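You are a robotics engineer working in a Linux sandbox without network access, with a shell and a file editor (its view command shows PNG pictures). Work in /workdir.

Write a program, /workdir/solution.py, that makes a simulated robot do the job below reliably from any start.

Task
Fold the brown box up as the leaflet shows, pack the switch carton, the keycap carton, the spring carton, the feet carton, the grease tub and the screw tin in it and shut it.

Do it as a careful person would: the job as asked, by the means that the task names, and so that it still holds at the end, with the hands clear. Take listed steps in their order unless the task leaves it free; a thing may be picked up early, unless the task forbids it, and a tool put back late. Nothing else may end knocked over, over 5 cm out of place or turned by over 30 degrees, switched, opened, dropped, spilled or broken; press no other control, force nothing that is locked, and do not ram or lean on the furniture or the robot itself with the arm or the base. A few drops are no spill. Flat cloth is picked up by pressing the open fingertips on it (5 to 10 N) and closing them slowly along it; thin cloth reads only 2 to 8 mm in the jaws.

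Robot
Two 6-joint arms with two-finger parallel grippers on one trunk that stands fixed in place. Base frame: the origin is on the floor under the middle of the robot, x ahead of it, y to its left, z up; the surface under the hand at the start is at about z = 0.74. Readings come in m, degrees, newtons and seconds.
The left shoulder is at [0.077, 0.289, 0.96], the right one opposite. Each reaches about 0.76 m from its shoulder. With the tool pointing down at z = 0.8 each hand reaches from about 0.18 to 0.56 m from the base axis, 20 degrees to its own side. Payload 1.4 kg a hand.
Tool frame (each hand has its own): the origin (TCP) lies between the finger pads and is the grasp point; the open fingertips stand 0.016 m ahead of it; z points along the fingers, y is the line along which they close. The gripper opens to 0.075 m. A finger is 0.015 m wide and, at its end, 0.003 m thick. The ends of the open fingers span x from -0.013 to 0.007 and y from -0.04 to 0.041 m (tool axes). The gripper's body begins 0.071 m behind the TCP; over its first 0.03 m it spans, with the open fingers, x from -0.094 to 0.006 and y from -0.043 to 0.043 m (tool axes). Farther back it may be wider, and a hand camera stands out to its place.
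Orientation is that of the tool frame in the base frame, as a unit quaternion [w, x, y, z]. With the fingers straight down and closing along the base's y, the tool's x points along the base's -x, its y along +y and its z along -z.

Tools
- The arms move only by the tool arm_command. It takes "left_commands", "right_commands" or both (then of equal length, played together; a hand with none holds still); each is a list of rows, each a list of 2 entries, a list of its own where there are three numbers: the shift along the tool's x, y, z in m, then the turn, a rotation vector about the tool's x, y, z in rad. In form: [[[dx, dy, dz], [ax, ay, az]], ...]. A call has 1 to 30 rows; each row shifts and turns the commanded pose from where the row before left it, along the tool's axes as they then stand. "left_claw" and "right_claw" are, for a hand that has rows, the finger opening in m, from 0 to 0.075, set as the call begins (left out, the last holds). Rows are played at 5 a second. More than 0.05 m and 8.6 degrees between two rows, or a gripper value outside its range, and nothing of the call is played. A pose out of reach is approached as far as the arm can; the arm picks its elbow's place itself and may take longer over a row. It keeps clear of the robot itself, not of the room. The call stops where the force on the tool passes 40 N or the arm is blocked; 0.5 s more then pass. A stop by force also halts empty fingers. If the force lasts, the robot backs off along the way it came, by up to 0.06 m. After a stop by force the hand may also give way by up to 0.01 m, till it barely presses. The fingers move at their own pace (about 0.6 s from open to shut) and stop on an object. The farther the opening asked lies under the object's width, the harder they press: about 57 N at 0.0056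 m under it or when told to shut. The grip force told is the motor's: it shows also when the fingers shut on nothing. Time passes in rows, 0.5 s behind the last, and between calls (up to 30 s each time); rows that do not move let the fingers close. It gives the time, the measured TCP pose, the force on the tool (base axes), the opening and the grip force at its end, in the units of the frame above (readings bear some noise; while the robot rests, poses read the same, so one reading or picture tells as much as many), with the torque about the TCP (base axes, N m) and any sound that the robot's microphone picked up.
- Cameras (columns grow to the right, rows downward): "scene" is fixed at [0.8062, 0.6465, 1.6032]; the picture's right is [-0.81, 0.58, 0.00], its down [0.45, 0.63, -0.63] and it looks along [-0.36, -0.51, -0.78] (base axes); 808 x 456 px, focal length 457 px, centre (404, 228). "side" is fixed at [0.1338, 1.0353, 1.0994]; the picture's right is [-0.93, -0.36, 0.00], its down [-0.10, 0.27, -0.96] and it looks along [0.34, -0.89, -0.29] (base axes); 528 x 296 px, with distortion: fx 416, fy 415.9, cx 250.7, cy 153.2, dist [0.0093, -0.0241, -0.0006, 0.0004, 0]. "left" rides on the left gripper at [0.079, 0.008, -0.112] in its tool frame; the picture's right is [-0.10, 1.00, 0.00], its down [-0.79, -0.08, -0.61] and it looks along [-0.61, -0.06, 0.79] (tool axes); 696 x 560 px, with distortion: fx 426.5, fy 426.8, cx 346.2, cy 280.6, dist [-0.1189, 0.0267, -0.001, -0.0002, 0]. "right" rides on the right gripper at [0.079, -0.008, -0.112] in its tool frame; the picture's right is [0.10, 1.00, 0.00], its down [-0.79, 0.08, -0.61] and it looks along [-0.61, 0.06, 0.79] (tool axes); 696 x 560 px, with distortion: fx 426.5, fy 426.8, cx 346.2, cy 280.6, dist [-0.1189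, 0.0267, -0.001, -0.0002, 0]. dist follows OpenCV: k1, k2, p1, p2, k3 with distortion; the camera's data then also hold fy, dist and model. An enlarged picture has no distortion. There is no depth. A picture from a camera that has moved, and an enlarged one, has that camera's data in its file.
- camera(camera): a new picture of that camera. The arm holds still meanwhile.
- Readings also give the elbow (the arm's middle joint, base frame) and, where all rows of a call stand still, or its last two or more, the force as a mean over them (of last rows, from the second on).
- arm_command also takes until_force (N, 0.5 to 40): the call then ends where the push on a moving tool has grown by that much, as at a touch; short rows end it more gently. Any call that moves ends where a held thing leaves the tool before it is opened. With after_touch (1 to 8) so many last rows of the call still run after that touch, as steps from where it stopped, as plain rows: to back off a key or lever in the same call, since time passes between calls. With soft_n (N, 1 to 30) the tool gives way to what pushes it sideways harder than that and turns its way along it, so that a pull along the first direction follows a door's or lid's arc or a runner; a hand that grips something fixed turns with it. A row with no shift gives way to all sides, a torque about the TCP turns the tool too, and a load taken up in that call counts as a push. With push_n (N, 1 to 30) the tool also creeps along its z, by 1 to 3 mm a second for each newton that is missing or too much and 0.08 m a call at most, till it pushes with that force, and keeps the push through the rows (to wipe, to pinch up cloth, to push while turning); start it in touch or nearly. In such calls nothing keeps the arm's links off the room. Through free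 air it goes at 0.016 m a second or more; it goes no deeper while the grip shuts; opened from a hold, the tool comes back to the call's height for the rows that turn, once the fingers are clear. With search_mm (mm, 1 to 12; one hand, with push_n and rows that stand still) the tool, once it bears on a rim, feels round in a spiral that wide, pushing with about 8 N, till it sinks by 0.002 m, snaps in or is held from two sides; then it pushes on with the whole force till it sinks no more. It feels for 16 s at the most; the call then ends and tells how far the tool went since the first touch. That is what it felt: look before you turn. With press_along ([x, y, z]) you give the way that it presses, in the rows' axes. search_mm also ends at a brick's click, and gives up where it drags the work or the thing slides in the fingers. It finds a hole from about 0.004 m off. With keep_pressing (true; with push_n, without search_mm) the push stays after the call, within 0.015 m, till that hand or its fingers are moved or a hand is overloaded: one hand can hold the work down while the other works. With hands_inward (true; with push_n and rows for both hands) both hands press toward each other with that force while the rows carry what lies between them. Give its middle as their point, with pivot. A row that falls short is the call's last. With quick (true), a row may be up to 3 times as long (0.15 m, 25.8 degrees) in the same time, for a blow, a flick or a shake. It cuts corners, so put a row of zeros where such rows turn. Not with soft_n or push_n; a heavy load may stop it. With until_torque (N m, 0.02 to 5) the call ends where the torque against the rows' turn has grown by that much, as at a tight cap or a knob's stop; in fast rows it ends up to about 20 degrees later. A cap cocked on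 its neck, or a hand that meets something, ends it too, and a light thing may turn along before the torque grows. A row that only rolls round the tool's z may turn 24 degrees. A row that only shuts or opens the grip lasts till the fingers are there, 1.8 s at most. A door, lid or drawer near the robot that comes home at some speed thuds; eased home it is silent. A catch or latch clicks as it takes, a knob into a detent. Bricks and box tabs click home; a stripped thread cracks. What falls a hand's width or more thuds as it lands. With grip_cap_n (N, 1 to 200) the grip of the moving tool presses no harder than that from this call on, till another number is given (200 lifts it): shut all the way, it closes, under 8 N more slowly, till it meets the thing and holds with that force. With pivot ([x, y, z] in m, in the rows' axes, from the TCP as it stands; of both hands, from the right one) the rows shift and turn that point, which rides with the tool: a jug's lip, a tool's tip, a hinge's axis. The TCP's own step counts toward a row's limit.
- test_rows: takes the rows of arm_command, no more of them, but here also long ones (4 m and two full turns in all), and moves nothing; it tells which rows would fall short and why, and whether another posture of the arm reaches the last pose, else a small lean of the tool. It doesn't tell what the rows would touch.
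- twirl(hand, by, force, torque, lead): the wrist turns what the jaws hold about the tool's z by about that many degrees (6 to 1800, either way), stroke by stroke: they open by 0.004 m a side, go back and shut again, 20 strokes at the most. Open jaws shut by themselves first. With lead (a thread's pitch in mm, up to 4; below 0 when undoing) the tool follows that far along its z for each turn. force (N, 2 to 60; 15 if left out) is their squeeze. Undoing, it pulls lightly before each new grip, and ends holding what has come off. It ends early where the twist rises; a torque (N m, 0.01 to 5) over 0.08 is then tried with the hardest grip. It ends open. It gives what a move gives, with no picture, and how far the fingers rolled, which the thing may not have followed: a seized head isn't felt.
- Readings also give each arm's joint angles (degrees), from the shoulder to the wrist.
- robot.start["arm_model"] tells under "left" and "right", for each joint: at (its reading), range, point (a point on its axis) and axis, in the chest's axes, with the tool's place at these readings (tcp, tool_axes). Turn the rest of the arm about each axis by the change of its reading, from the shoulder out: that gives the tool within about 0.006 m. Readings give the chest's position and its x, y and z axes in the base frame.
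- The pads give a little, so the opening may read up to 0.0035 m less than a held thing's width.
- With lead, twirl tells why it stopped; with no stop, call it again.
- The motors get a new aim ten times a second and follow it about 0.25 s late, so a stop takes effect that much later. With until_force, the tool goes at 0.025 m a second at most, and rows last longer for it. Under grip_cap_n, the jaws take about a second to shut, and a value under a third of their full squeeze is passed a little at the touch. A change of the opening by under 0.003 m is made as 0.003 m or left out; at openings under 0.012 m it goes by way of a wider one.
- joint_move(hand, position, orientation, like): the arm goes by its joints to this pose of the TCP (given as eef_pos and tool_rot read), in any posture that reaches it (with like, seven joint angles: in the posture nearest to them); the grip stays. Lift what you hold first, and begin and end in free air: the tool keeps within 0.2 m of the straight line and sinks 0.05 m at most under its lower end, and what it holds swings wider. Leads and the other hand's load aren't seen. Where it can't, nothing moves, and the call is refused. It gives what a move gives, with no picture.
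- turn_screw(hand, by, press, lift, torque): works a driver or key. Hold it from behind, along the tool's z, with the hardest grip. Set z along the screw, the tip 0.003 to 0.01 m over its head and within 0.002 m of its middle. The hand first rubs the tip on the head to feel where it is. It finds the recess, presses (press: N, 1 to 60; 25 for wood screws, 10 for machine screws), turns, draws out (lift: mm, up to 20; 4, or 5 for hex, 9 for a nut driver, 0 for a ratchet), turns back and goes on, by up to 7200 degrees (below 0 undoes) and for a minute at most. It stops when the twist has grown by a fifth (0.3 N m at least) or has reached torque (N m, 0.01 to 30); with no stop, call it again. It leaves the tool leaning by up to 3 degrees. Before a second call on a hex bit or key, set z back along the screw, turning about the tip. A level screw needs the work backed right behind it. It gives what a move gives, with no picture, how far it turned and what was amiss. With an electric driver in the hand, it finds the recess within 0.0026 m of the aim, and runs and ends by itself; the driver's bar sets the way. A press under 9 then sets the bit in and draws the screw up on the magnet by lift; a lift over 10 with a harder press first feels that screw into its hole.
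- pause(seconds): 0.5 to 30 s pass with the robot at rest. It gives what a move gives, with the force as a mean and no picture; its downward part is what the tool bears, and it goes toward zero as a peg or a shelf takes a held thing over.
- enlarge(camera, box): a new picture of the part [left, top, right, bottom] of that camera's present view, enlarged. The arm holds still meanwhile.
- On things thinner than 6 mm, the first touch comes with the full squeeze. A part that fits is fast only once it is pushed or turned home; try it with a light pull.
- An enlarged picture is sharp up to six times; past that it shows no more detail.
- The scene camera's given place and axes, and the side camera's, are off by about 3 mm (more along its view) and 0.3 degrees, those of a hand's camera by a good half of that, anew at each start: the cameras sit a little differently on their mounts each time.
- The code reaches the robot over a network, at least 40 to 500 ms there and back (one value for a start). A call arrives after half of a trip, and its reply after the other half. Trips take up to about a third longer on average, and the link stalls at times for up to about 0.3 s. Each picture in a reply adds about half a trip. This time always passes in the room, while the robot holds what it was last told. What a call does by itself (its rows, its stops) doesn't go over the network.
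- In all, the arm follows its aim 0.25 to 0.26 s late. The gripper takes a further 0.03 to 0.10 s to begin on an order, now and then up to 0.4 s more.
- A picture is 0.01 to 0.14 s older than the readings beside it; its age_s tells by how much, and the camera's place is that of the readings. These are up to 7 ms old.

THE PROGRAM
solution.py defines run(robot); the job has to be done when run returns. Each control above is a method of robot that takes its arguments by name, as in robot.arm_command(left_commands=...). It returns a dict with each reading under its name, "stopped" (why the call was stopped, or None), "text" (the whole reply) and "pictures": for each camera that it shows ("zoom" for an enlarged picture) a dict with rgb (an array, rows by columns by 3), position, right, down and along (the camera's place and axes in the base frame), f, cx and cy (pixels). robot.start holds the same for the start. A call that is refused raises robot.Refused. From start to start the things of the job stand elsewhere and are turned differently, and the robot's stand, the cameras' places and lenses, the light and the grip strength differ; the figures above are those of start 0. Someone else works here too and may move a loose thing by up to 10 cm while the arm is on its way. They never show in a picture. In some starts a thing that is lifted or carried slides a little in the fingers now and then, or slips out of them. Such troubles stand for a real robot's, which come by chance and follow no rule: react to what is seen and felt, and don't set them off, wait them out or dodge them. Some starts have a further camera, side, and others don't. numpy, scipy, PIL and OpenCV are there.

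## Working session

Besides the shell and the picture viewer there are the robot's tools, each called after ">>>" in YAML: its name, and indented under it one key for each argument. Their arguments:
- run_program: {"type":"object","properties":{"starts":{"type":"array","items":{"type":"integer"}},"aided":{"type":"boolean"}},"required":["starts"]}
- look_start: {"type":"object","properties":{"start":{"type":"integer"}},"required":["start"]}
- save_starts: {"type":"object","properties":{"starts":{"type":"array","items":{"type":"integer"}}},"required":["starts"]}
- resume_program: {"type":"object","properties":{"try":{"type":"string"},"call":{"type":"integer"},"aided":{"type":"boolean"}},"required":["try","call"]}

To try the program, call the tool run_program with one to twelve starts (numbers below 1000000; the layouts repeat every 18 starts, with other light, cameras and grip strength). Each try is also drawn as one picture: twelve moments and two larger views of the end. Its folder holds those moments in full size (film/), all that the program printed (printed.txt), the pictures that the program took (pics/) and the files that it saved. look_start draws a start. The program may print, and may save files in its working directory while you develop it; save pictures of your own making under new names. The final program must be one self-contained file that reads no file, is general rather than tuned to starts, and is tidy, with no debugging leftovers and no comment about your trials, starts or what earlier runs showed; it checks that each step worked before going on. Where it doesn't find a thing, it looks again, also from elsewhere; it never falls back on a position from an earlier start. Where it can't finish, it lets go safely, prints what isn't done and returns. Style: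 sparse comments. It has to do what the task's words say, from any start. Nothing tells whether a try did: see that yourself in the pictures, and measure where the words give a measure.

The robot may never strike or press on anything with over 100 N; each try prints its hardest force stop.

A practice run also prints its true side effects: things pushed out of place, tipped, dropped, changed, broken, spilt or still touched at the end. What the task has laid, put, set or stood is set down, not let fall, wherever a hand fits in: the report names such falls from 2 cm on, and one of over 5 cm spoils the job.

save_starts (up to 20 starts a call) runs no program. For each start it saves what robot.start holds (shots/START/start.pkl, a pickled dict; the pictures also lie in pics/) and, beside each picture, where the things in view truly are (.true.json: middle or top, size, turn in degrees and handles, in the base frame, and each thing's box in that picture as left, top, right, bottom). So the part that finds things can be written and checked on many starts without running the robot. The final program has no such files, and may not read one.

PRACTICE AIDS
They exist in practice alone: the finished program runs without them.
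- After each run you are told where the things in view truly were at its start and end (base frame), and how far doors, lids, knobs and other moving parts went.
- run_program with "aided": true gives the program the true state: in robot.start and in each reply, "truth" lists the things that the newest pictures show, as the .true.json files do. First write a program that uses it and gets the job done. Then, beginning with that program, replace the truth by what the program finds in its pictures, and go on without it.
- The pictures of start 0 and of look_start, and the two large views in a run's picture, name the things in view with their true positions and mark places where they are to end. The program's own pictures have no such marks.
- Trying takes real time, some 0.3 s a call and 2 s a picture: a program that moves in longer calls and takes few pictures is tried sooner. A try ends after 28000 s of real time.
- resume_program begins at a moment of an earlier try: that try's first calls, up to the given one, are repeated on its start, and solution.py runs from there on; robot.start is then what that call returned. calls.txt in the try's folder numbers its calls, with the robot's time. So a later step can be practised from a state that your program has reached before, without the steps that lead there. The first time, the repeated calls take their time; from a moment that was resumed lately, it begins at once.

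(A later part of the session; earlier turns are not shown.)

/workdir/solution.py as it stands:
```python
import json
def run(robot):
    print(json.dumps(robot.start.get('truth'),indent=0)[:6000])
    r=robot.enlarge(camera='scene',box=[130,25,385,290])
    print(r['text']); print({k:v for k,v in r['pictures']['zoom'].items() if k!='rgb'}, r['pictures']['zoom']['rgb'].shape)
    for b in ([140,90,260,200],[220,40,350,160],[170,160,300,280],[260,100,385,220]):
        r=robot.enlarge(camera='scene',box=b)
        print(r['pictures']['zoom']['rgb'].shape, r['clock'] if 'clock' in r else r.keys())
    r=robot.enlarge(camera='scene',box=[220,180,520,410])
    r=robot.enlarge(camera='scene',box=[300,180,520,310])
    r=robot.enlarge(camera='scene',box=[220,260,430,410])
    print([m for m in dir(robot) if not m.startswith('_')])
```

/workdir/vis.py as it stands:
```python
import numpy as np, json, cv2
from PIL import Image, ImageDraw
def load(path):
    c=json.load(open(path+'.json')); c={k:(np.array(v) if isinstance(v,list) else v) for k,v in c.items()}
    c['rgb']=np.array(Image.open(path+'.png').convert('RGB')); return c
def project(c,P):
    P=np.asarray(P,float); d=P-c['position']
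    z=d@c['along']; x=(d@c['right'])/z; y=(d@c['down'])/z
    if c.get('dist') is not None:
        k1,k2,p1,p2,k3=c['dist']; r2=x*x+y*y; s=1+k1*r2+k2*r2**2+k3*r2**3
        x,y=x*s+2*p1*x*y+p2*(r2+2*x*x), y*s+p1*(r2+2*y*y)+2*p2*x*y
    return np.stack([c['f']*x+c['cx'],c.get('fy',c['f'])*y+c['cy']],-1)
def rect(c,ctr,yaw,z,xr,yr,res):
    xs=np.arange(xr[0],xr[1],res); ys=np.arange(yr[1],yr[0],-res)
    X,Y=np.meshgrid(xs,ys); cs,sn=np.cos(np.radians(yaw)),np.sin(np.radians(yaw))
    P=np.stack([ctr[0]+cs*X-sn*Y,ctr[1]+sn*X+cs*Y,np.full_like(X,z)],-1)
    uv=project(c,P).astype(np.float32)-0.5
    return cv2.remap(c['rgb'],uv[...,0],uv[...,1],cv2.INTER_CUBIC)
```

View /workdir/pics/a.png

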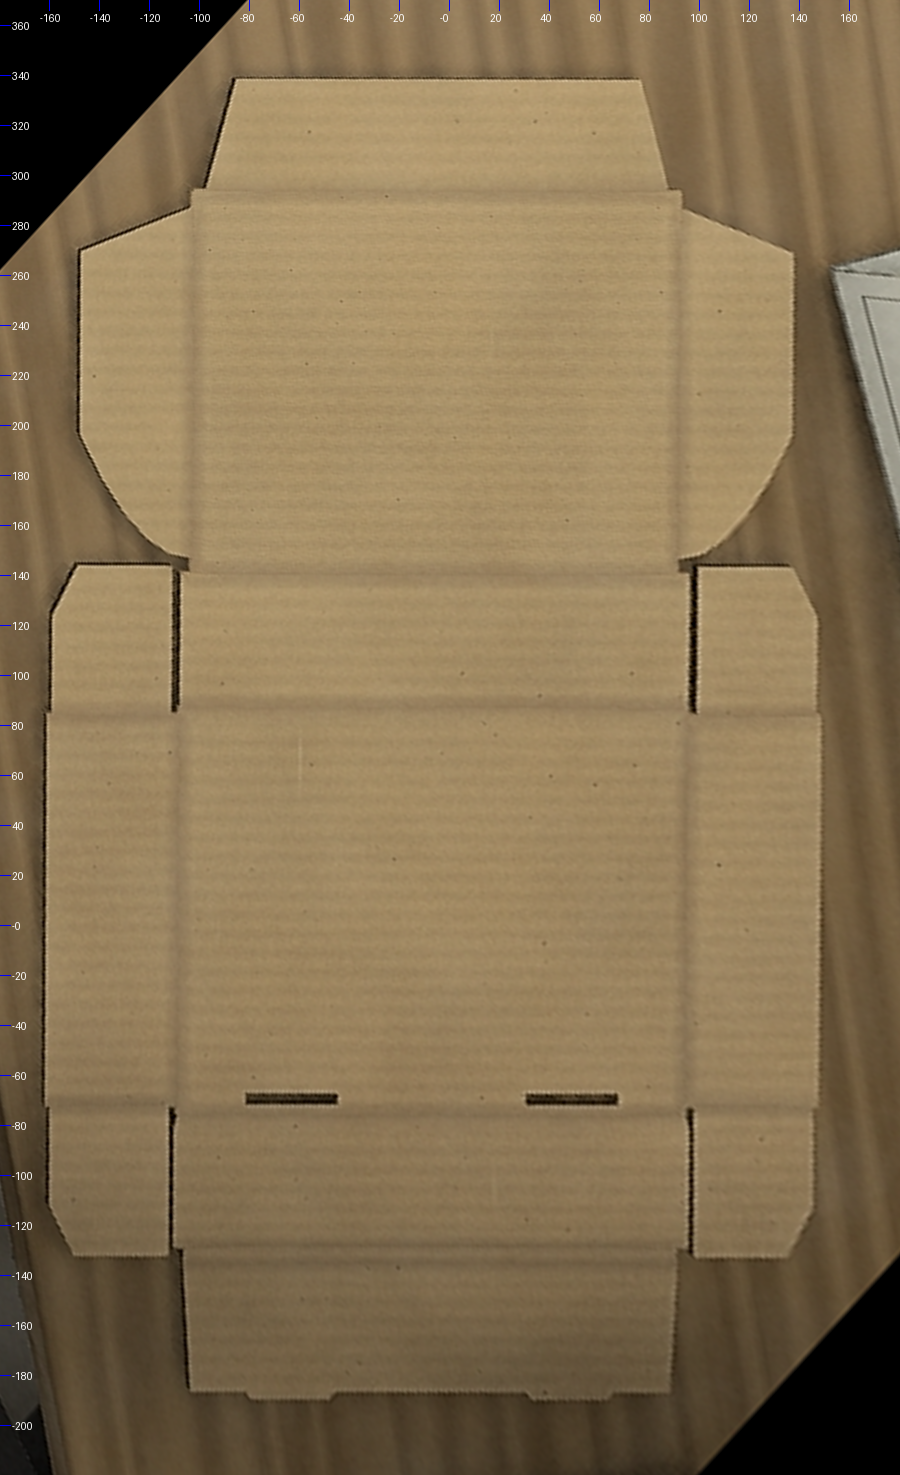

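View /workdir/pics/b.png

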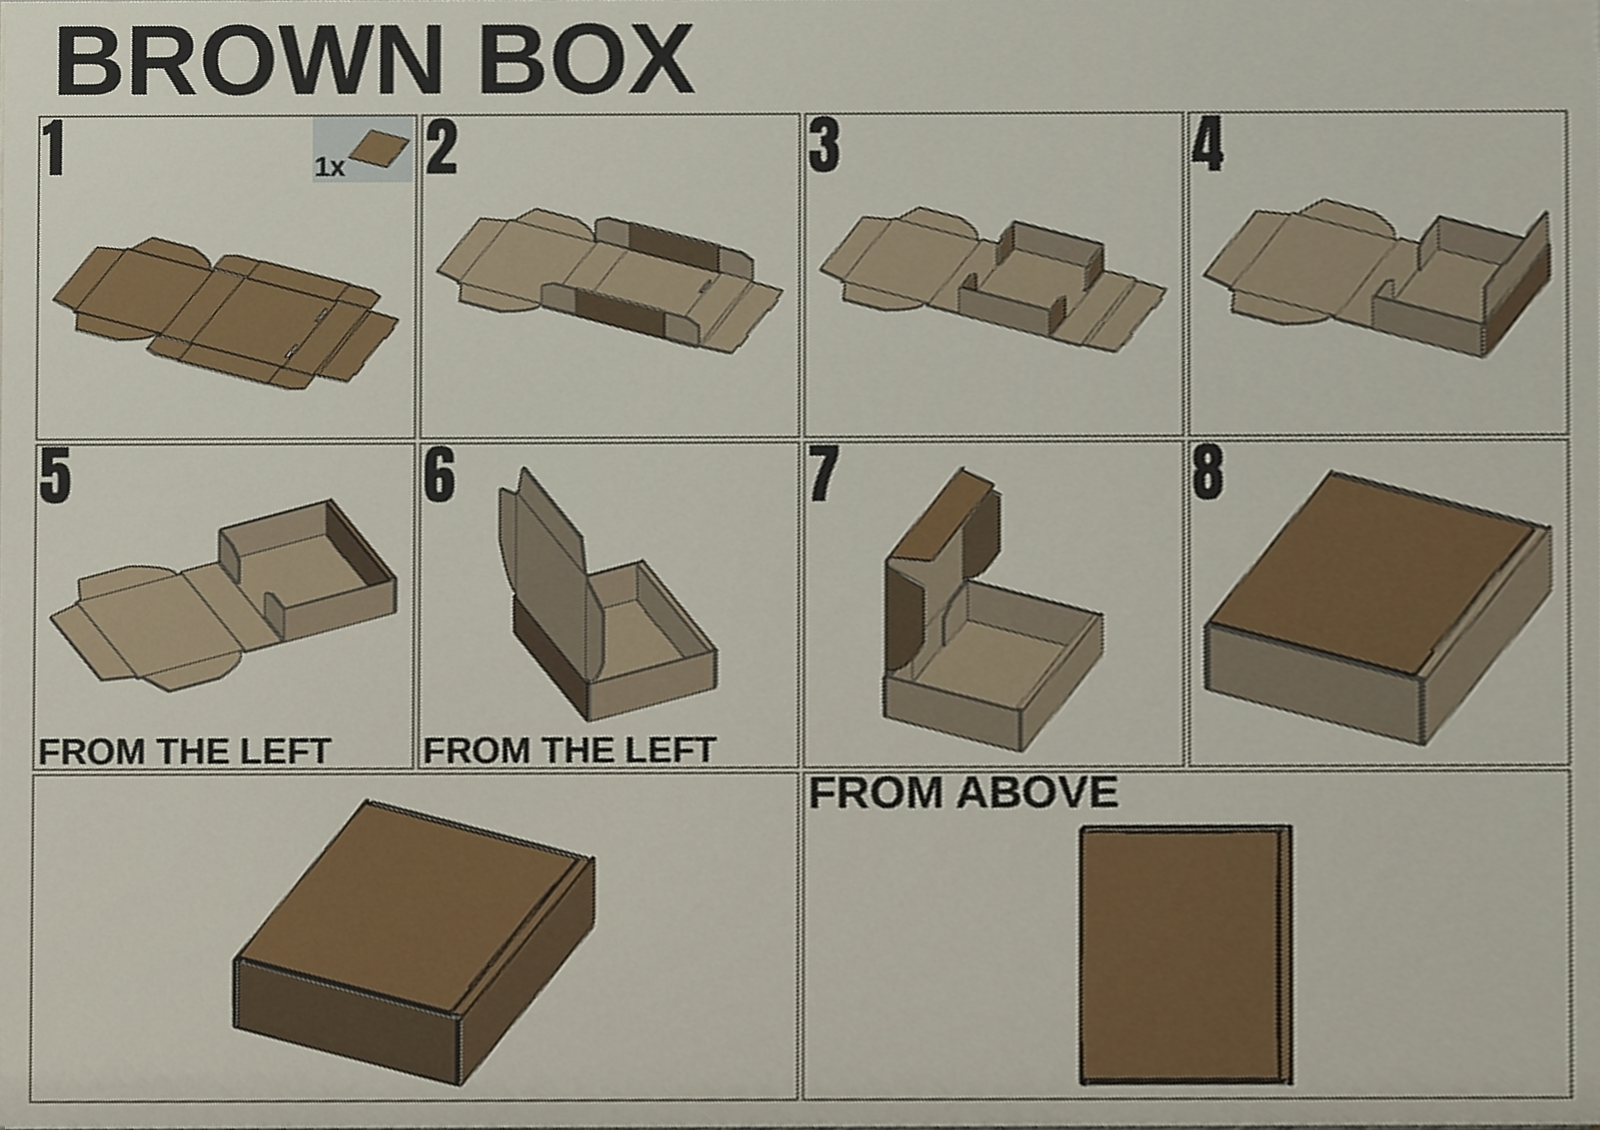

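```bash
cd /workdir
python3 - <<'E'
import pickle, numpy as np
from scipy.spatial.transform import Rotation as Ro
np.set_printoptions(precision=4,suppress=True)
for s in (0,5,9):
  d=pickle.load(open(f'shots/{s}/start.pkl','rb'))
  for h in ('left','right'):
    m=d['arm_model'][h]
    P=np.array(m['point']);A=np.array(m['axis']);at=np.radians(m['at'])
    # undo to zero
    pts=[p.copy() for p in P]+[np.array(m['tcp'])]; ax=[a.copy() for a in A]; R=np.array(m['tool_axes']).T
    for j in range(7):
        if j==2: continue
        r=Ro.from_rotvec(-at[j]*ax[j]/np.linalg.norm(ax[j])).as_matrix()
        for k in range(j+1,8): pts[k]=pts[j]+r@(pts[k]-pts[j])
        for k in range(j+1,7): ax[k]=r@ax[k]
        R=r@R
    print(s,h); print(np.hstack([np.array(pts[:7]),np.array(ax)])); print(pts[7],R.round(3).tolist())
E
```

```text
0 left
[[ 0.06    0.3    -0.0409  0.      0.     -1.    ]
 [ 0.0799  0.3     0.      0.0001  1.      0.    ]
 [ 0.0799  0.3     0.      0.      0.      0.    ]
 [ 0.08    0.2999  0.2641  0.0001  1.      0.    ]
 [ 0.02    0.3     0.509   0.0001  1.      0.    ]
 [-0.0196  0.3     0.5831 -1.0001  0.0001 -0.0002]
 [ 0.02    0.2647  0.583   0.0001  1.      0.    ]]
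[0.0639 0.1337 0.583 ] [[1.0, -0.0, -0.0], [-0.0, -0.0, -1.0], [0.0, 1.0, -0.0]]
0 right
[[ 0.06   -0.3    -0.0409  0.      0.      1.    ]
 [ 0.08   -0.3     0.      0.      1.      0.    ]
 [ 0.08   -0.3     0.      0.      0.      0.    ]
 [ 0.08   -0.3     0.2641  0.      1.     -0.    ]
 [ 0.0201 -0.3     0.5091  0.      1.     -0.    ]
 [-0.0194 -0.3     0.5831  1.     -0.      0.    ]
 [ 0.0201 -0.2647  0.5832  0.      1.     -0.    ]]
[ 0.0641 -0.1337  0.5832] [[1.0, -0.0, 0.0], [-0.0, 0.0, 1.0], [-0.0, -1.0, -0.0]]
5 left
[[ 0.06    0.3    -0.0409  0.      0.     -1.    ]
 [ 0.08    0.3    -0.     -0.      0.9999  0.    ]
 [ 0.08    0.3    -0.      0.      0.      0.    ]
 [ 0.08    0.3     0.264  -0.      0.9999 -0.    ]
 [ 0.0201  0.2999  0.509  -0.      0.9999  0.    ]
 [-0.0195  0.3     0.583  -1.     -0.      0.0002]
 [ 0.0201  0.2647  0.583  -0.      1.      0.0001]]
[0.0641 0.1337 0.583 ] [[1.0, 0.0, 0.0], [-0.0, 0.0, -1.0], [-0.0, 1.0, -0.0]]
5 right
[[ 0.06   -0.3    -0.0409  0.      0.      1.    ]
 [ 0.08   -0.3     0.     -0.      1.      0.    ]
 [ 0.08   -0.3     0.      0.      0.      0.    ]
 [ 0.08   -0.2999  0.264  -0.      1.      0.    ]
 [ 0.0199 -0.3     0.509  -0.      1.     -0.    ]
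 [-0.0195 -0.3     0.583   1.      0.0001 -0.0001]
 [ 0.02   -0.2647  0.5831 -0.0001  1.     -0.0001]]
[ 0.0639 -0.1338  0.583 ] [[1.0, -0.0, -0.0], [0.0, -0.0, 1.0], [-0.0, -1.0, -0.0]]
9 left
[[ 0.06    0.3    -0.0409  0.      0.     -1.    ]
 [ 0.08    0.3     0.      0.      1.      0.    ]
 [ 0.08    0.3     0.      0.      0.      0.    ]
 [ 0.08    0.3     0.264   0.      1.      0.    ]
 [ 0.02    0.3     0.509   0.      1.     -0.    ]
 [-0.0195  0.3     0.583  -1.      0.      0.    ]
 [ 0.0201  0.2646  0.583   0.      1.     -0.    ]]
[0.064  0.1336 0.583 ] [[1.0, 0.0, -0.0], [-0.0, 0.0, -1.0], [0.0, 1.0, 0.0]]
9 right
[[ 0.06   -0.3    -0.0409  0.      0.      1.    ]
 [ 0.08   -0.3     0.      0.0001  1.      0.    ]
 [ 0.08   -0.3     0.      0.      0.      0.    ]
 [ 0.08   -0.3     0.264   0.0001  1.      0.    ]
 [ 0.0199 -0.3     0.509   0.0001  1.      0.    ]
 [-0.0196 -0.3     0.583   1.     -0.0001  0.0002]
 [ 0.0199 -0.2647  0.5831  0.0001  1.      0.0001]]
[ 0.0638 -0.1337  0.5831] [[1.0, 0.0, 0.0], [-0.0, 0.0, 1.0], [0.0, -1.0, 0.0]]
```

```bash
cd /workdir; cat > kin.py <<'E'
import math
import time

import cv2
import numpy as np
from scipy.optimize import least_squares
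from scipy.spatial.transform import Rotation as Rot

np.set_printoptions(precision=4, suppress=True, linewidth=160)
EX, EY, EZ = np.eye(3)
OTHER = {"left": "right", "right": "left"}


def unit(v):
    v = np.asarray(v, float)
    return v / np.linalg.norm(v)


def rot(axis, degrees):
    return Rot.from_rotvec(unit(axis) * math.radians(degrees)).as_matrix()


def rotvec(R):
    return Rot.from_matrix(R).as_rotvec()


def from_quat(q):
    return Rot.from_quat([q[1], q[2], q[3], q[0]]).as_matrix()


def to_quat(R):
    x, y, z, w = Rot.from_matrix(R).as_quat()
    return [float(w), float(x), float(y), float(z)]


def pose(p, R=None):
    T = np.eye(4)
    T[:3, 3] = p
    if R is not None:
        T[:3, :3] = R
    return T


def inv(T):
    return pose(-T[:3, :3].T @ T[:3, 3], T[:3, :3].T)


def apply(T, p):
    return np.asarray(p, float) @ T[:3, :3].T + T[:3, 3]


def frame(z, y):
    z = unit(z)
    y = unit(np.asarray(y, float) - np.dot(y, z) * z)
    return np.column_stack([np.cross(y, z), y, z])


def turn_about(point, axis, angle):
    k = np.array([[0, -axis[2], axis[1]], [axis[2], 0, -axis[0]], [-axis[1], axis[0], 0]])
    R = np.eye(3) + math.sin(angle) * k + (1 - math.cos(angle)) * k @ k
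    return pose(point - R @ point, R)


class Chain:
    """One arm's kinematics, in the base frame."""

    def __init__(self, model, chest):
        use = [0, 1, 3, 4, 5, 6]
        self.at = np.radians(model["at"])[use]
        self.limits = np.radians(model["range"])[use]
        self.points = apply(chest, np.array(model["point"])[use])
        self.axes = np.array([unit(chest[:3, :3] @ model["axis"][j]) for j in use])
        self.tool = chest @ pose(model["tcp"], Rot.from_matrix(np.array(model["tool_axes"]).T).as_matrix())

    def links(self, q):
        T, out = np.eye(4), []
        for point, axis, angle in zip(self.points, self.axes, q - self.at):
            T = T @ turn_about(point, axis, angle)
            out.append(T)
        return out

    def forward(self, q):
        return self.links(q)[-1] @ self.tool

    def jacobian(self, q):
        links = self.links(q)
        T = links[-1] @ self.tool
        J = np.zeros((6, 6))
        for j, L in enumerate(links):
            axis = L[:3, :3] @ self.axes[j]
            J[:3, j] = np.cross(axis, T[:3, 3] - apply(L, self.points[j]))
            J[3:, j] = axis
        return T, J

    def solve(self, goal, q, steps=60):
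        q = np.array(q, float)
        w = np.array([1, 1, 1, 0.2, 0.2, 0.2])
        for _ in range(steps):
            T, J = self.jacobian(q)
            e = w * np.r_[goal[:3, 3] - T[:3, 3], rotvec(goal[:3, :3] @ T[:3, :3].T)]
            if np.linalg.norm(e) < 2e-5:
                break
            J = w[:, None] * J
            dq = np.linalg.solve(J.T @ J + 1e-5 * np.eye(6), J.T @ e)
            q = np.clip(q + dq * min(1, 0.4 / np.abs(dq).max()), *self.limits.T)
        return q, float(np.linalg.norm(e))
E
cat > exp1.py <<'E'
class Bot:
    def __init__(s, robot):
        s.r = robot; s.last = robot.start
        s.cmd = {h: s.read(h) for h in OTHER}
    def read(s, h):
        return pose(s.last[h+'_eef_pos'], from_quat(s.last[h+'_tool_rot']))
    def rows(s, h, goal, step=0.03, ang=7):
        T = s.cmd[h]
        rv = rotvec(T[:3,:3].T @ goal[:3,:3]); d = goal[:3,3]-T[:3,3]
        n = max(1, math.ceil(np.linalg.norm(d)/step), math.ceil(np.degrees(np.linalg.norm(rv))/ang))
        out=[]; R=T[:3,:3]
        for i in range(n):
            out.append([(R.T@d/n).tolist(), (rv/n).tolist()]); R=R@Rot.from_rotvec(rv/n).as_matrix()
        s.cmd[h]=goal
        return out
    def go(s, h, goal, **k):
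        t=time.time()
        rows=s.rows(h,goal)
        for i in range(0,len(rows),30):
            s.last = s.r.arm_command(**{h+'_commands':rows[i:i+30]}, **k)
        T=s.read(h)
        print(h,'n',len(rows),'err mm',1000*(T[:3,3]-goal[:3,3]),'deg',np.degrees(rotvec(T[:3,:3]@goal[:3,:3].T)),s.last['stopped'],list(s.last.get('pictures',{})),s.last[h+'_joint angles'],s.last[h+'_contact_force'],'real %.1f'%(time.time()-t), s.last['clock'])
def project(c,P):
    d=np.asarray(P)-c['position']; z=d@c['along']
    return np.array([c['f']*(d@c['right'])/z+c['cx'],c['f']*(d@c['down'])/z+c['cy']])
def run(robot):
    b=Bot(robot); c=robot.start['pictures']['scene']
    D=frame(-EZ,EY)
    b.go('left',pose([0.40,0.25,0.90],D))
    print(b.last['text'])
    b.go('left',pose([0.40,0.25,0.90],D))
    b.go('left',pose([0.40,0.25,0.90],D))
    for k in range(2):
        b.go('left',pose([0.45,0.15,0.85],D))
        b.go('left',pose([0.40,0.25,0.90],D))
    p=np.array([0.42,0.22,0.86])
    v=unit(p-c['position']); side=unit(np.cross(EZ,v)); dn=np.cross(side,v)
    if dn[2]>0: dn=-dn
    print(v,side,dn)
    for R,cl in ((frame(-EZ,side),0.075),(frame(-EZ,side),0.0),(frame(-EZ,rot(EZ,90)@side),0.075),(frame(unit([1,0,-1]),EY),0.075),(frame(unit([1,0,-1]),[1,0,1]),0.075),(frame(unit([1,0,-1]),[1,0,1]),0.0),(frame(unit([1,0,-1]),[-1,0,-1]),0.075)):
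        b.go('left',pose(p,R),left_claw=cl)
        u=project(c,apply(b.read('left'),[-0.0,0,-0.07]))
        t=time.time()
        r=robot.enlarge(camera='scene',box=[int(u[0]-110),int(u[1]-62),int(u[0]+110),int(u[1]+62)])
        print('enl real',time.time()-t,[x['name'] for x in r.get('truth',[])])
    t=time.time();r=robot.camera(camera='left');print(r['text'],time.time()-t,[x['name'] for x in r.get('truth',[])])
    t=time.time();r=robot.enlarge(camera='scene',box=[230,300,430,410]);print(r['text'],time.time()-t,[x['name'] for x in r.get('truth',[])])
E
cat kin.py exp1.py > solution.py
```

```text
(no output)
```

>>> run_program:
  starts: [4]
  aided: true

```text
start 4: the program ran to its end; ended at 30 s after 23 calls; force stops 0; side effects: none; picture: runs/003_start4/film.png
truly, at the start (base frame, m): brown box middle [0.457, 0.197, 0.741], turned -11.0 degrees; switch carton middle [0.389, -0.084, 0.762], turned -93.0 degrees; brown box inside top [0.457, 0.199, 0.743], turned -11.0 degrees; keycap carton middle [0.479, -0.169, 0.763], turned -93.0 degrees; spring carton middle [0.579, -0.095, 0.761], turned -93.0 degrees; feet carton middle [0.384, -0.164, 0.761], turned -93.0 degrees; grease tub middle [0.484, -0.089, 0.762], turned -93.0 degrees; screw tin middle [0.574, -0.175, 0.761], turned -93.0 degrees; brown box left front ear middle [0.311, 0.115, 0.741], turned to -0.0 degrees (shut 90.0, open 0.0); brown box left side middle [0.331, 0.221, 0.741], turned to 0.0 degrees (shut 90.0, open 0.0); brown box front wall middle [0.437, 0.091, 0.741], turned to -0.0 degrees (shut 90.0, open 0.0); brown box wall top middle [0.431, 0.061, 0.741], turned to -0.0 degrees (shut 90.0, open 0.0); brown box inner wall middle [0.426, 0.032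, 0.741], turned to -0.0 degrees (shut 90.0, open 0.0); brown box left back ear middle [0.351, 0.326, 0.741], turned to 0.0 degrees (shut 90.0, open 0.0); brown box back wall middle [0.477, 0.303, 0.741], turned to -0.0 degrees (shut 90.0, open 0.0); brown box right front ear middle [0.563, 0.068, 0.741], turned to -0.0 degrees (shut 90.0, open 0.0)
truly, at the end (base frame, m): brown box middle [0.457, 0.197, 0.741], turned -11.0 degrees; switch carton middle [0.389, -0.084, 0.762], turned -93.0 degrees; brown box inside top [0.457, 0.199, 0.743], turned -11.0 degrees; keycap carton middle [0.479, -0.169, 0.763], turned -93.0 degrees; spring carton middle [0.579, -0.095, 0.761], turned -93.0 degrees; feet carton middle [0.384, -0.164, 0.761], turned -93.0 degrees; grease tub middle [0.484, -0.089, 0.762], turned -93.0 degrees; screw tin middle [0.574, -0.175, 0.761], turned -93.0 degrees; brown box left side middle [0.331, 0.221, 0.741], turned to 0.0 degrees (shut 90.0, open 0.0); brown box back wall middle [0.477, 0.303, 0.741], turned to -0.0 degrees (shut 90.0, open 0.0); brown box left back ear middle [0.351, 0.326, 0.741], turned to 0.0 degrees (shut 90.0, open 0.0); brown box front wall middle [0.437, 0.091, 0.741], turned to -0.0 degrees (shut 90.0, open 0.0); brown box left front ear middle [0.311, 0.115, 0.741], turned to -0.0 degrees (shut 90.0, open 0.0); brown box wall top middle [0.431, 0.061, 0.741], turned to -0.0 degrees (shut 90.0, open 0.0); brown box right side middle [0.583, 0.173, 0.741], turned to 0.0 degrees (shut 90.0, open 0.0); brown box inner wall middle [0.426, 0.032, 0.741], turned to -0.0 degrees (shut 90.0, open 0.0)
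truly, parts that move: brown box left front ear turns from 90 (shut) to 0 (open) degrees: -0 at the start, -0 to -0 on the way, -0 at the end; brown box left side turns from 90 (shut) to 0 (open) degrees: 0 at the start, 0 to 0 on the way, 0 at the end; brown box front wall turns from 90 (shut) to 0 (open) degrees: -0 at the start, -0 to -0 on the way, -0 at the end; brown box wall top turns from 90 (shut) to 0 (open) degrees: -0 at the start, -0 to -0 on the way, -0 at the end; brown box inner wall turns from 90 (shut) to 0 (open) degrees: -0 at the start, -0 to -0 on the way, -0 at the end; brown box left back ear turns from 90 (shut) to 0 (open) degrees: 0 at the start, 0 to 0 on the way, 0 at the end; brown box back wall turns from 90 (shut) to 0 (open) degrees: -0 at the start, -0 to -0 on the way, -0 at the end; brown box right front ear turns from 90 (shut) to 0 (open) degrees: -0 at the start, -0 to -0 on the way, -0 at the end
cap carton', 'spring carton', 'feet carton', 'grease tub', 'screw tin', 'brown box left side', 'brown box back wall', 'brown box left back ear', 'brown box front wall', 'brown box left front ear', 'brown box wall top', 'brown box right side', 'brown box inner wall']
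left n 13 err mm [ 2.2 -0.3  2.9] deg [-0.5603 -0.1525  0.2941] None [] [26.9, 7.4, 0.0, 143.9, -13.4, 108.5, -69.7] [0.3, -0.3, 0.2] real 0.8 24.6
enl real 0.46126699447631836 ['brown box', 'switch carton', 'brown box inside', 'keycap carton', 'spring carton', 'feet carton', 'grease tub', 'screw tin', 'brown box left side', 'brown box back wall', 'brown box left back ear', 'brown box front wall', 'brown box left front ear', 'brown box wall top', 'brown box right side', 'brown box inner wall']
left n 1 err mm [ 2.  -0.4  2.4] deg [-0.4235 -0.0776  0.1754] None [] [26.9, 7.5, 0.0, 143.9, -13.4, 108.5, -69.8] [0.6, -0.5, 0.1] real 0.4 26.6
enl real 0.3665742874145508 ['brown box', 'switch carton', 'brown box inside', 'keycap carton', 'spring carton', 'feet carton', 'grease tub', 'screw tin', 'brown box left side', 'brown box back wall', 'brown box left back ear', 'brown box front wall', 'brown box left front ear', 'brown box wall top', 'brown box right side', 'brown box inner wall']
left n 26 err mm [ 0.5 -3.1  1.4] deg [-94.1196   0.2494  93.8268] None [] [27.1, 8.3, 0.0, 151.8, -22.0, 108.6, -117.3] [0.3, -0.2, 0.2] real 0.6 29.1
enl real 0.36456847190856934 ['brown box', 'switch carton', 'brown box inside', 'keycap carton', 'spring carton', 'feet carton', 'grease tub', 'screw tin', 'brown box left side', 'brown box back wall', 'brown box left back ear', 'brown box front wall', 'brown box left front ear', 'brown box wall top', 'brown box right side', 'brown box inner wall']
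taken 0.4973921775817871 ['brown box', 'switch carton', 'brown box inside', 'keycap carton', 'spring carton', 'feet carton', 'grease tub', 'screw tin', 'brown box left side', 'brown box back wall', 'brown box left back ear', 'brown box front wall', 'brown box left front ear', 'brown box wall top', 'brown box right side', 'brown box inner wall']
4.04 times; it has an f, cx and cy of its own 0.3226652145385742 ['brown box', 'switch carton', 'brown box inside', 'keycap carton', 'spring carton', 'feet carton', 'grease tub', 'screw tin', 'brown box left side', 'brown box back wall', 'brown box left back ear', 'brown box front wall', 'brown box left front ear', 'brown box wall top', 'brown box right side', 'brown box inner wall']
```

```bash
cd /workdir; grep -v "^enl\|^taken\|times;" runs/003_start4/printed.txt | cut -c1-220; cat >> vis.py <<'E'
import sys,glob
def sheet(files,out,cols=2,scale=1.0):
    ims=[Image.open(f).convert('RGB') for f in files]
    w=max(i.size[0] for i in ims); h=max(i.size[1] for i in ims)
    w=int(w*scale);h=int(h*scale)
    M=Image.new('RGB',(w*cols,h*((len(ims)+cols-1)//cols)))
    for j,(i,f) in enumerate(zip(ims,files)):
        i=i.resize((int(i.size[0]*scale),int(i.size[1]*scale)),Image.LANCZOS); ImageDraw.Draw(i).text((3,3),f.split('/')[-1][:-4],fill='yellow')
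        M.paste(i,((j%cols)*w,(j//cols)*h))
    M.save(out)
E
python3 - <<'E'
from vis import *
fs=sorted(glob.glob('runs/003_start4/pics/*zoom.png'))
print(fs)
sheet(fs[:6],'pics/a.png')
a=np.array(Image.open('pics/a.png'))/255.
Image.fromarray((a**0.6*255).astype(np.uint8)).save('pics/a.png')
E
```

```text
left n 7 err mm [-4.7 -1.5  0.5] deg [0.     0.6875 0.1146] None [] [7.7, 27.0, 0.0, 89.4, 64.4, 89.9, 7.7] [-2.0, 0.5, -1.1] real 0.8 2.0
clock: 2.0
left_eef_pos: [0.3953, 0.2485, 0.9005]
left_tool_rot: [-0.006, -0.001, 1.0, 0.0]
left_contact_force: [-2.0, 0.5, -1.1]
left_torque: [0.01, -0.01, 0.0]
left_opening: 0.075
left_grasp_force: 0.1
left_joint angles: [7.7, 27.0, 0.0, 89.4, 64.4, 89.9, 7.7]
left_elbow: [0.1979, 0.2812, 1.195]
right_eef_pos: [0.2567, -0.472, 0.9874]
right_tool_rot: [0.0, 0.001, 1.0, -0.005]
right_contact_force: [0.2, 0.2, 0.2]
right_torque: [-0.04, 0.01, -0.03]
right_opening: 0.075
right_grasp_force: 0.1
right_joint angles: [-35.3, 4.8, 0.0, 97.9, 77.0, 90.5, -35.1]
right_elbow: [0.0951, -0.324, 1.223]
left joints allow a turn about the tool's z of: [130.0, -110.0]
chest position: [0.0002, 0.0, 0.9602]
chest axes: [[1.0, 0.0, 0.0], [0.0, 1.0, 0.0], [0.0, 0.0, 1.0]]
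left n 1 err mm [-4.7 -1.4  0.6] deg [0.     0.6875 0.1146] None [] [7.6, 27.0, 0.0, 89.4, 64.4, 89.9, 7.7] [-0.8, 0.3, 0.5] real 0.3 2.9
left n 1 err mm [-4.6 -1.3  0.6] deg [0.     0.6875 0.1146] None [] [7.6, 27.0, 0.0, 89.4, 64.4, 89.9, 7.7] [-0.6, 0.8, -0.3] real 0.3 3.8
left n 5 err mm [0.1 0.8 4.2] deg [-0.4584 -0.3438 -0.4584] None [] [18.9, 45.9, 0.0, 69.0, 64.7, 89.7, 18.5] [-2.6, 1.9, -0.5] real 0.5 5.5
left n 5 err mm [ 3.6 -3.4 -2.9] deg [-0.2292 -0.1146  0.    ] None [] [7.8, 28.1, 0.0, 88.3, 63.4, 89.9, 7.8] [1.6, 0.1, -0.4] real 0.7 7.2
left n 5 err mm [-1.1  1.8  2.8] deg [-0.3438 -0.2292 -0.4584] None [] [18.9, 45.8, 0.0, 69.5, 64.3, 89.7, 18.4] [-3.8, 1.7, -0.2] real 0.5 8.9
left n 5 err mm [ 4.2 -1.7 -3.6] deg [-0.2292 -0.2292  0.    ] None [] [7.5, 28.2, 0.0, 88.3, 63.3, 89.9, 7.6] [2.5, -1.2, -0.1] real 0.5 10.6
[ 0.4099 -0.5905 -0.6952] [ 0.8215  0.5702 -0.    ] [-0.3964  0.5711 -0.7188]
left n 8 err mm [2.1 0.5 5.4] deg [-0.2703 -0.7638  0.719 ] None [] [16.6, 32.3, 0.0, 89.3, 57.6, 90.0, -37.9] [2.3, -0.2, 0.2] real 0.8 12.8
left n 1 err mm [1.5 0.  4. ] deg [-0.3188 -0.6094  0.5646] None [] [16.6, 32.3, 0.0, 89.5, 57.4, 89.9, -38.0] [0.1, 0.1, 0.1] real 0.5 14.8
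left n 13 err mm [-0.3 -1.6 -3. ] deg [ 0.0475  0.6153 -0.6882] None [] [8.1, 33.3, 0.0, 89.8, 57.6, 90.0, 42.2] [1.6, -0.3, 0.1] real 0.9 18.3
left n 9 err mm [ 0.6  0.6 -1.7] deg [-0.4927  0.4827  0.2918] None [] [15.9, 4.8, 0.0, 138.9, -7.0, 101.0, 12.1] [1.6, -0.9, 0.3] real 0.7 21.0
left n 13 err mm [ 2.2 -0.3  2.9] deg [-0.5603 -0.1525  0.2941] None [] [26.9, 7.4, 0.0, 143.9, -13.4, 108.5, -69.7] [0.3, -0.3, 0.2] real 0.8 24.6
left n 1 err mm [ 2.  -0.4  2.4] deg [-0.4235 -0.0776  0.1754] None [] [26.9, 7.5, 0.0, 143.9, -13.4, 108.5, -69.8] [0.6, -0.5, 0.1] real 0.4 26.6
left n 26 err mm [ 0.5 -3.1  1.4] deg [-94.1196   0.2494  93.8268] None [] [27.1, 8.3, 0.0, 151.8, -22.0, 108.6, -117.3] [0.3, -0.2, 0.2] real 0.6 29.1
['runs/003_start4/pics/011_zoom.png', 'runs/003_start4/pics/013_zoom.png', 'runs/003_start4/pics/016_zoom.png', 'runs/003_start4/pics/018_zoom.png', 'runs/003_start4/pics/021_zoom.png', 'runs/003_start4/pics/023_zoom.png', 'runs/003_start4/pics/025_zoom.png', 'runs/003_start4/pics/027_zoom.png']
```

View /workdir/pics/a.png

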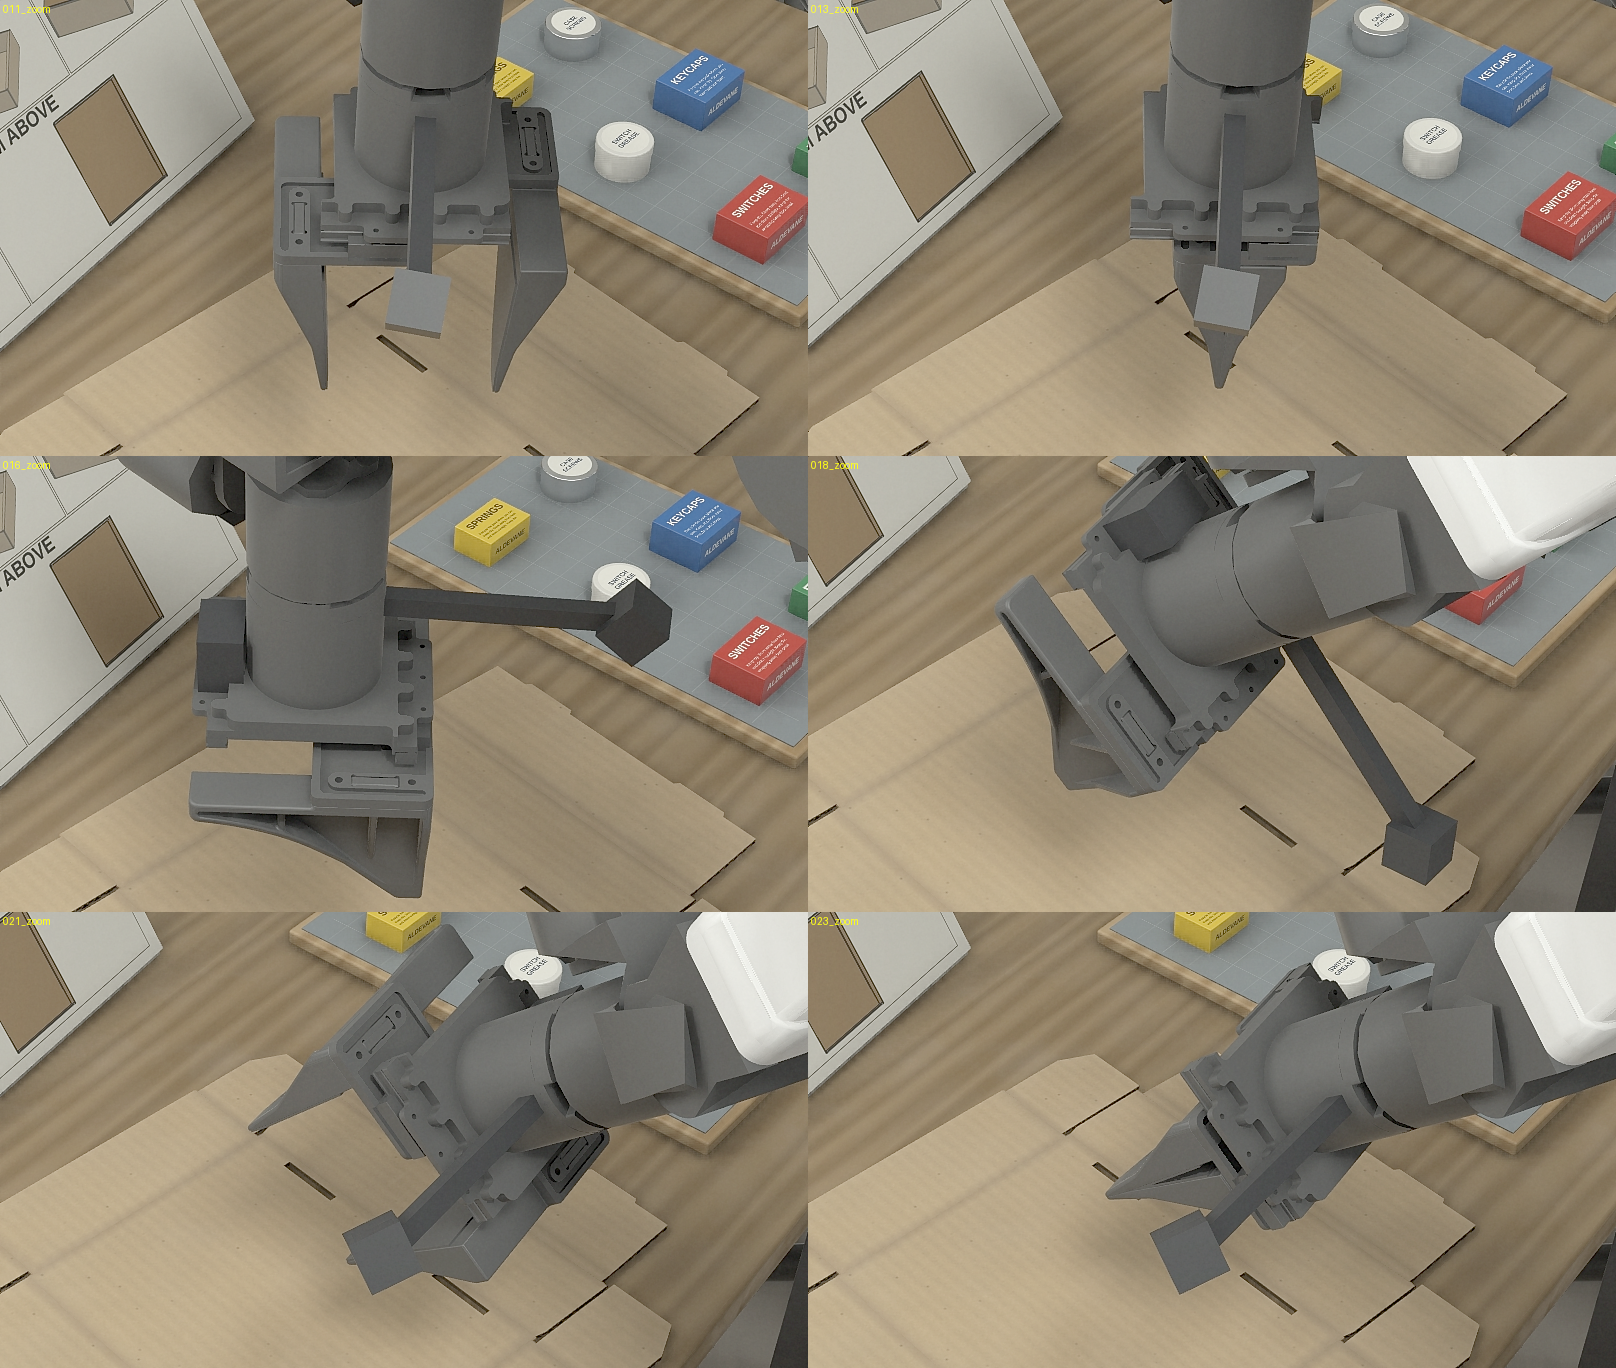

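```bash
cd /workdir; cat > devbase.py <<'E'
import pickle
LOG=open('log.txt','w')
def log(*a):
    print(*a,file=LOG,flush=True)
class Bot:
    def __init__(s, robot):
        s.r = robot; s.last = robot.start; s.rec=[]
        s.cmd = {h: s.read(h) for h in OTHER}
    def read(s, h):
        return pose(s.last[h+'_eef_pos'], from_quat(s.last[h+'_tool_rot']))
    def rows(s, h, goal, step=0.03, ang=7):
        T = s.cmd[h]
        rv = rotvec(T[:3,:3].T @ goal[:3,:3]); d = goal[:3,3]-T[:3,3]
        n = max(1, math.ceil(np.linalg.norm(d)/step), math.ceil(np.degrees(np.linalg.norm(rv))/ang))
        out=[]; R=T[:3,:3]
        for i in range(n):
            out.append([(R.T@d/n).tolist(), (rv/n).tolist()]); R=R@Rot.from_rotvec(rv/n).as_matrix()
        s.cmd[h]=goal
        return out
    def note(s,h,what):
        T=s.read(h); goal=s.cmd[h]
        log(what,h,'err mm',(1000*(T[:3,3]-goal[:3,3])).round(1),'deg',np.degrees(rotvec(T[:3,:3]@goal[:3,:3].T)).round(1),s.last['stopped'],s.last[h+'_joint angles'],s.last[h+'_contact_force'], s.last['clock'])
        s.rec.append(dict(kind=what,hand=h,cmd=goal.copy(),reply={k:v for k,v in s.last.items() if k!='pictures'}))
    def go(s, h, goal, step=0.03, **k):
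        rows=s.rows(h,goal,step)
        for i in range(0,len(rows),30):
            s.last = s.r.arm_command(**{h+'_commands':rows[i:i+30]}, **k)
        s.note(h,'go')
    def jump(s,h,goal,**k):
        s.last=s.r.joint_move(hand=h,position=goal[:3,3].tolist(),orientation=to_quat(goal[:3,:3]),**k); s.cmd[h]=goal
        s.note(h,'jump')
    def cam(s,h):
        r=s.r.camera(camera=h); s.rec.append(dict(kind='cam',hand=h,pic=r['pictures'][h],reply={k:v for k,v in s.last.items() if k!='pictures'})); return r
    def zoom(s,cam,P,half):
        c=s.r.start['pictures'][cam]; d=np.asarray(P)-c['position']; z=d@c['along']
        u=np.array([c['f']*(d@c['right'])/z+c['cx'],c['f']*(d@c['down'])/z+c['cy']]); w=half*c['f']/z; H,W=c['rgb'].shape[:2]
        r=s.r.enlarge(camera=cam,box=[int(max(0,u[0]-w)),int(max(0,u[1]-w*H/W)),int(min(W,u[0]+w)),int(min(H,u[1]+w*H/W))])
        s.rec.append(dict(kind='zoom',hand=cam,pic=r['pictures']['zoom'],reply={k:v for k,v in s.last.items() if k!='pictures'})); return r
    def save(s):
        pickle.dump(s.rec,open('rec.pkl','wb'))
E
cat > exp2.py <<'E'
def run(robot):
    b=Bot(robot); c=robot.start['pictures']['scene']
    chest=pose(robot.start['chest position'],np.array(robot.start['chest axes']).T)
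    ch={h:Chain(robot.start['arm_model'][h],chest) for h in OTHER}
    ctr=np.array([t for t in robot.start['truth'] if t['name']=='brown box'][0]['centre'])
    rng=np.random.default_rng(1)
    b.go('right',pose([0.3,-0.25,0.95],frame(-EZ,EY)))
    for h in ('left','right'):
        b.cam(h)
        robot.enlarge(camera=h,box=[190,180,520,330])
        n=0
        while n<24:
            tilt=rng.uniform(0,50) if h=='left' else rng.uniform(25,60)
            az=rng.uniform(-100,100) if h=='left' else rng.uniform(30,80)
            z=np.array([math.sin(math.radians(tilt))*math.cos(math.radians(az)),math.sin(math.radians(tilt))*math.sin(math.radians(az)),-math.cos(math.radians(tilt))])
            R=frame(z,rot(EZ,rng.uniform(-100,100) + (0 if h=='left' else 50))@EY)
            T=pose(ctr+[rng.uniform(-.1,.1),rng.uniform(-.15,.1),rng.uniform(.06,.14)],R)
            cam=apply(T,[0.079,0,-0.112]); look=R@[-0.61,0,0.79]
            if look[2]>-0.45 or cam[2]<0.84: continue
            hit=cam+look*(0.74-cam[2])/look[2]
            if abs(hit[0]-ctr[0])>0.12 or not -0.12<hit[1]-ctr[1]<0.2: continue
            q=np.radians(b.last[h+'_joint angles'])[[0,1,3,4,5,6]]
            T0=b.cmd[h]; rv=rotvec(T0[:3,:3].T@R); ok=True
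            for a in np.linspace(0.1,1,10):
                Ti=pose(T0[:3,3]*(1-a)+a*T[:3,3],T0[:3,:3]@Rot.from_rotvec(a*rv).as_matrix())
                q,e=ch[h].solve(Ti,q)
                if e>1e-3 or (q<ch[h].limits[:,0]+0.12).any() or (q>ch[h].limits[:,1]-0.12).any() or q[2]<0.3: ok=False;break
            if not ok: continue
            b.go(h,T); b.cam(h); n+=1
        if h=='left':
            p=np.array([0.40,0.40,0.95])
            v=unit(p-c['position']); side=unit(np.cross(v,EZ))
            if side[0]<0: side=-side
            up=np.cross(side,v); up*=np.sign(up[2])
            for y,cl in ((v,0.075),(-v,0.075),(up,0.075),(-up,0.075),(-up,0.0)):
                try:
                    b.jump(h,pose(p,frame(side,y)))
                    b.go(h,b.cmd[h],left_claw=cl); b.go(h,b.cmd[h])
                    b.zoom('scene',apply(b.read(h),[0,0,-0.08]),0.17)
                except robot.Refused as e: log('refused',e)
            b.jump(h,pose([0.3,0.45,0.95],frame(-EZ,EY)))
    b.save()
E
cat kin.py devbase.py exp2.py > solution.py
```

```text
(no output)
```

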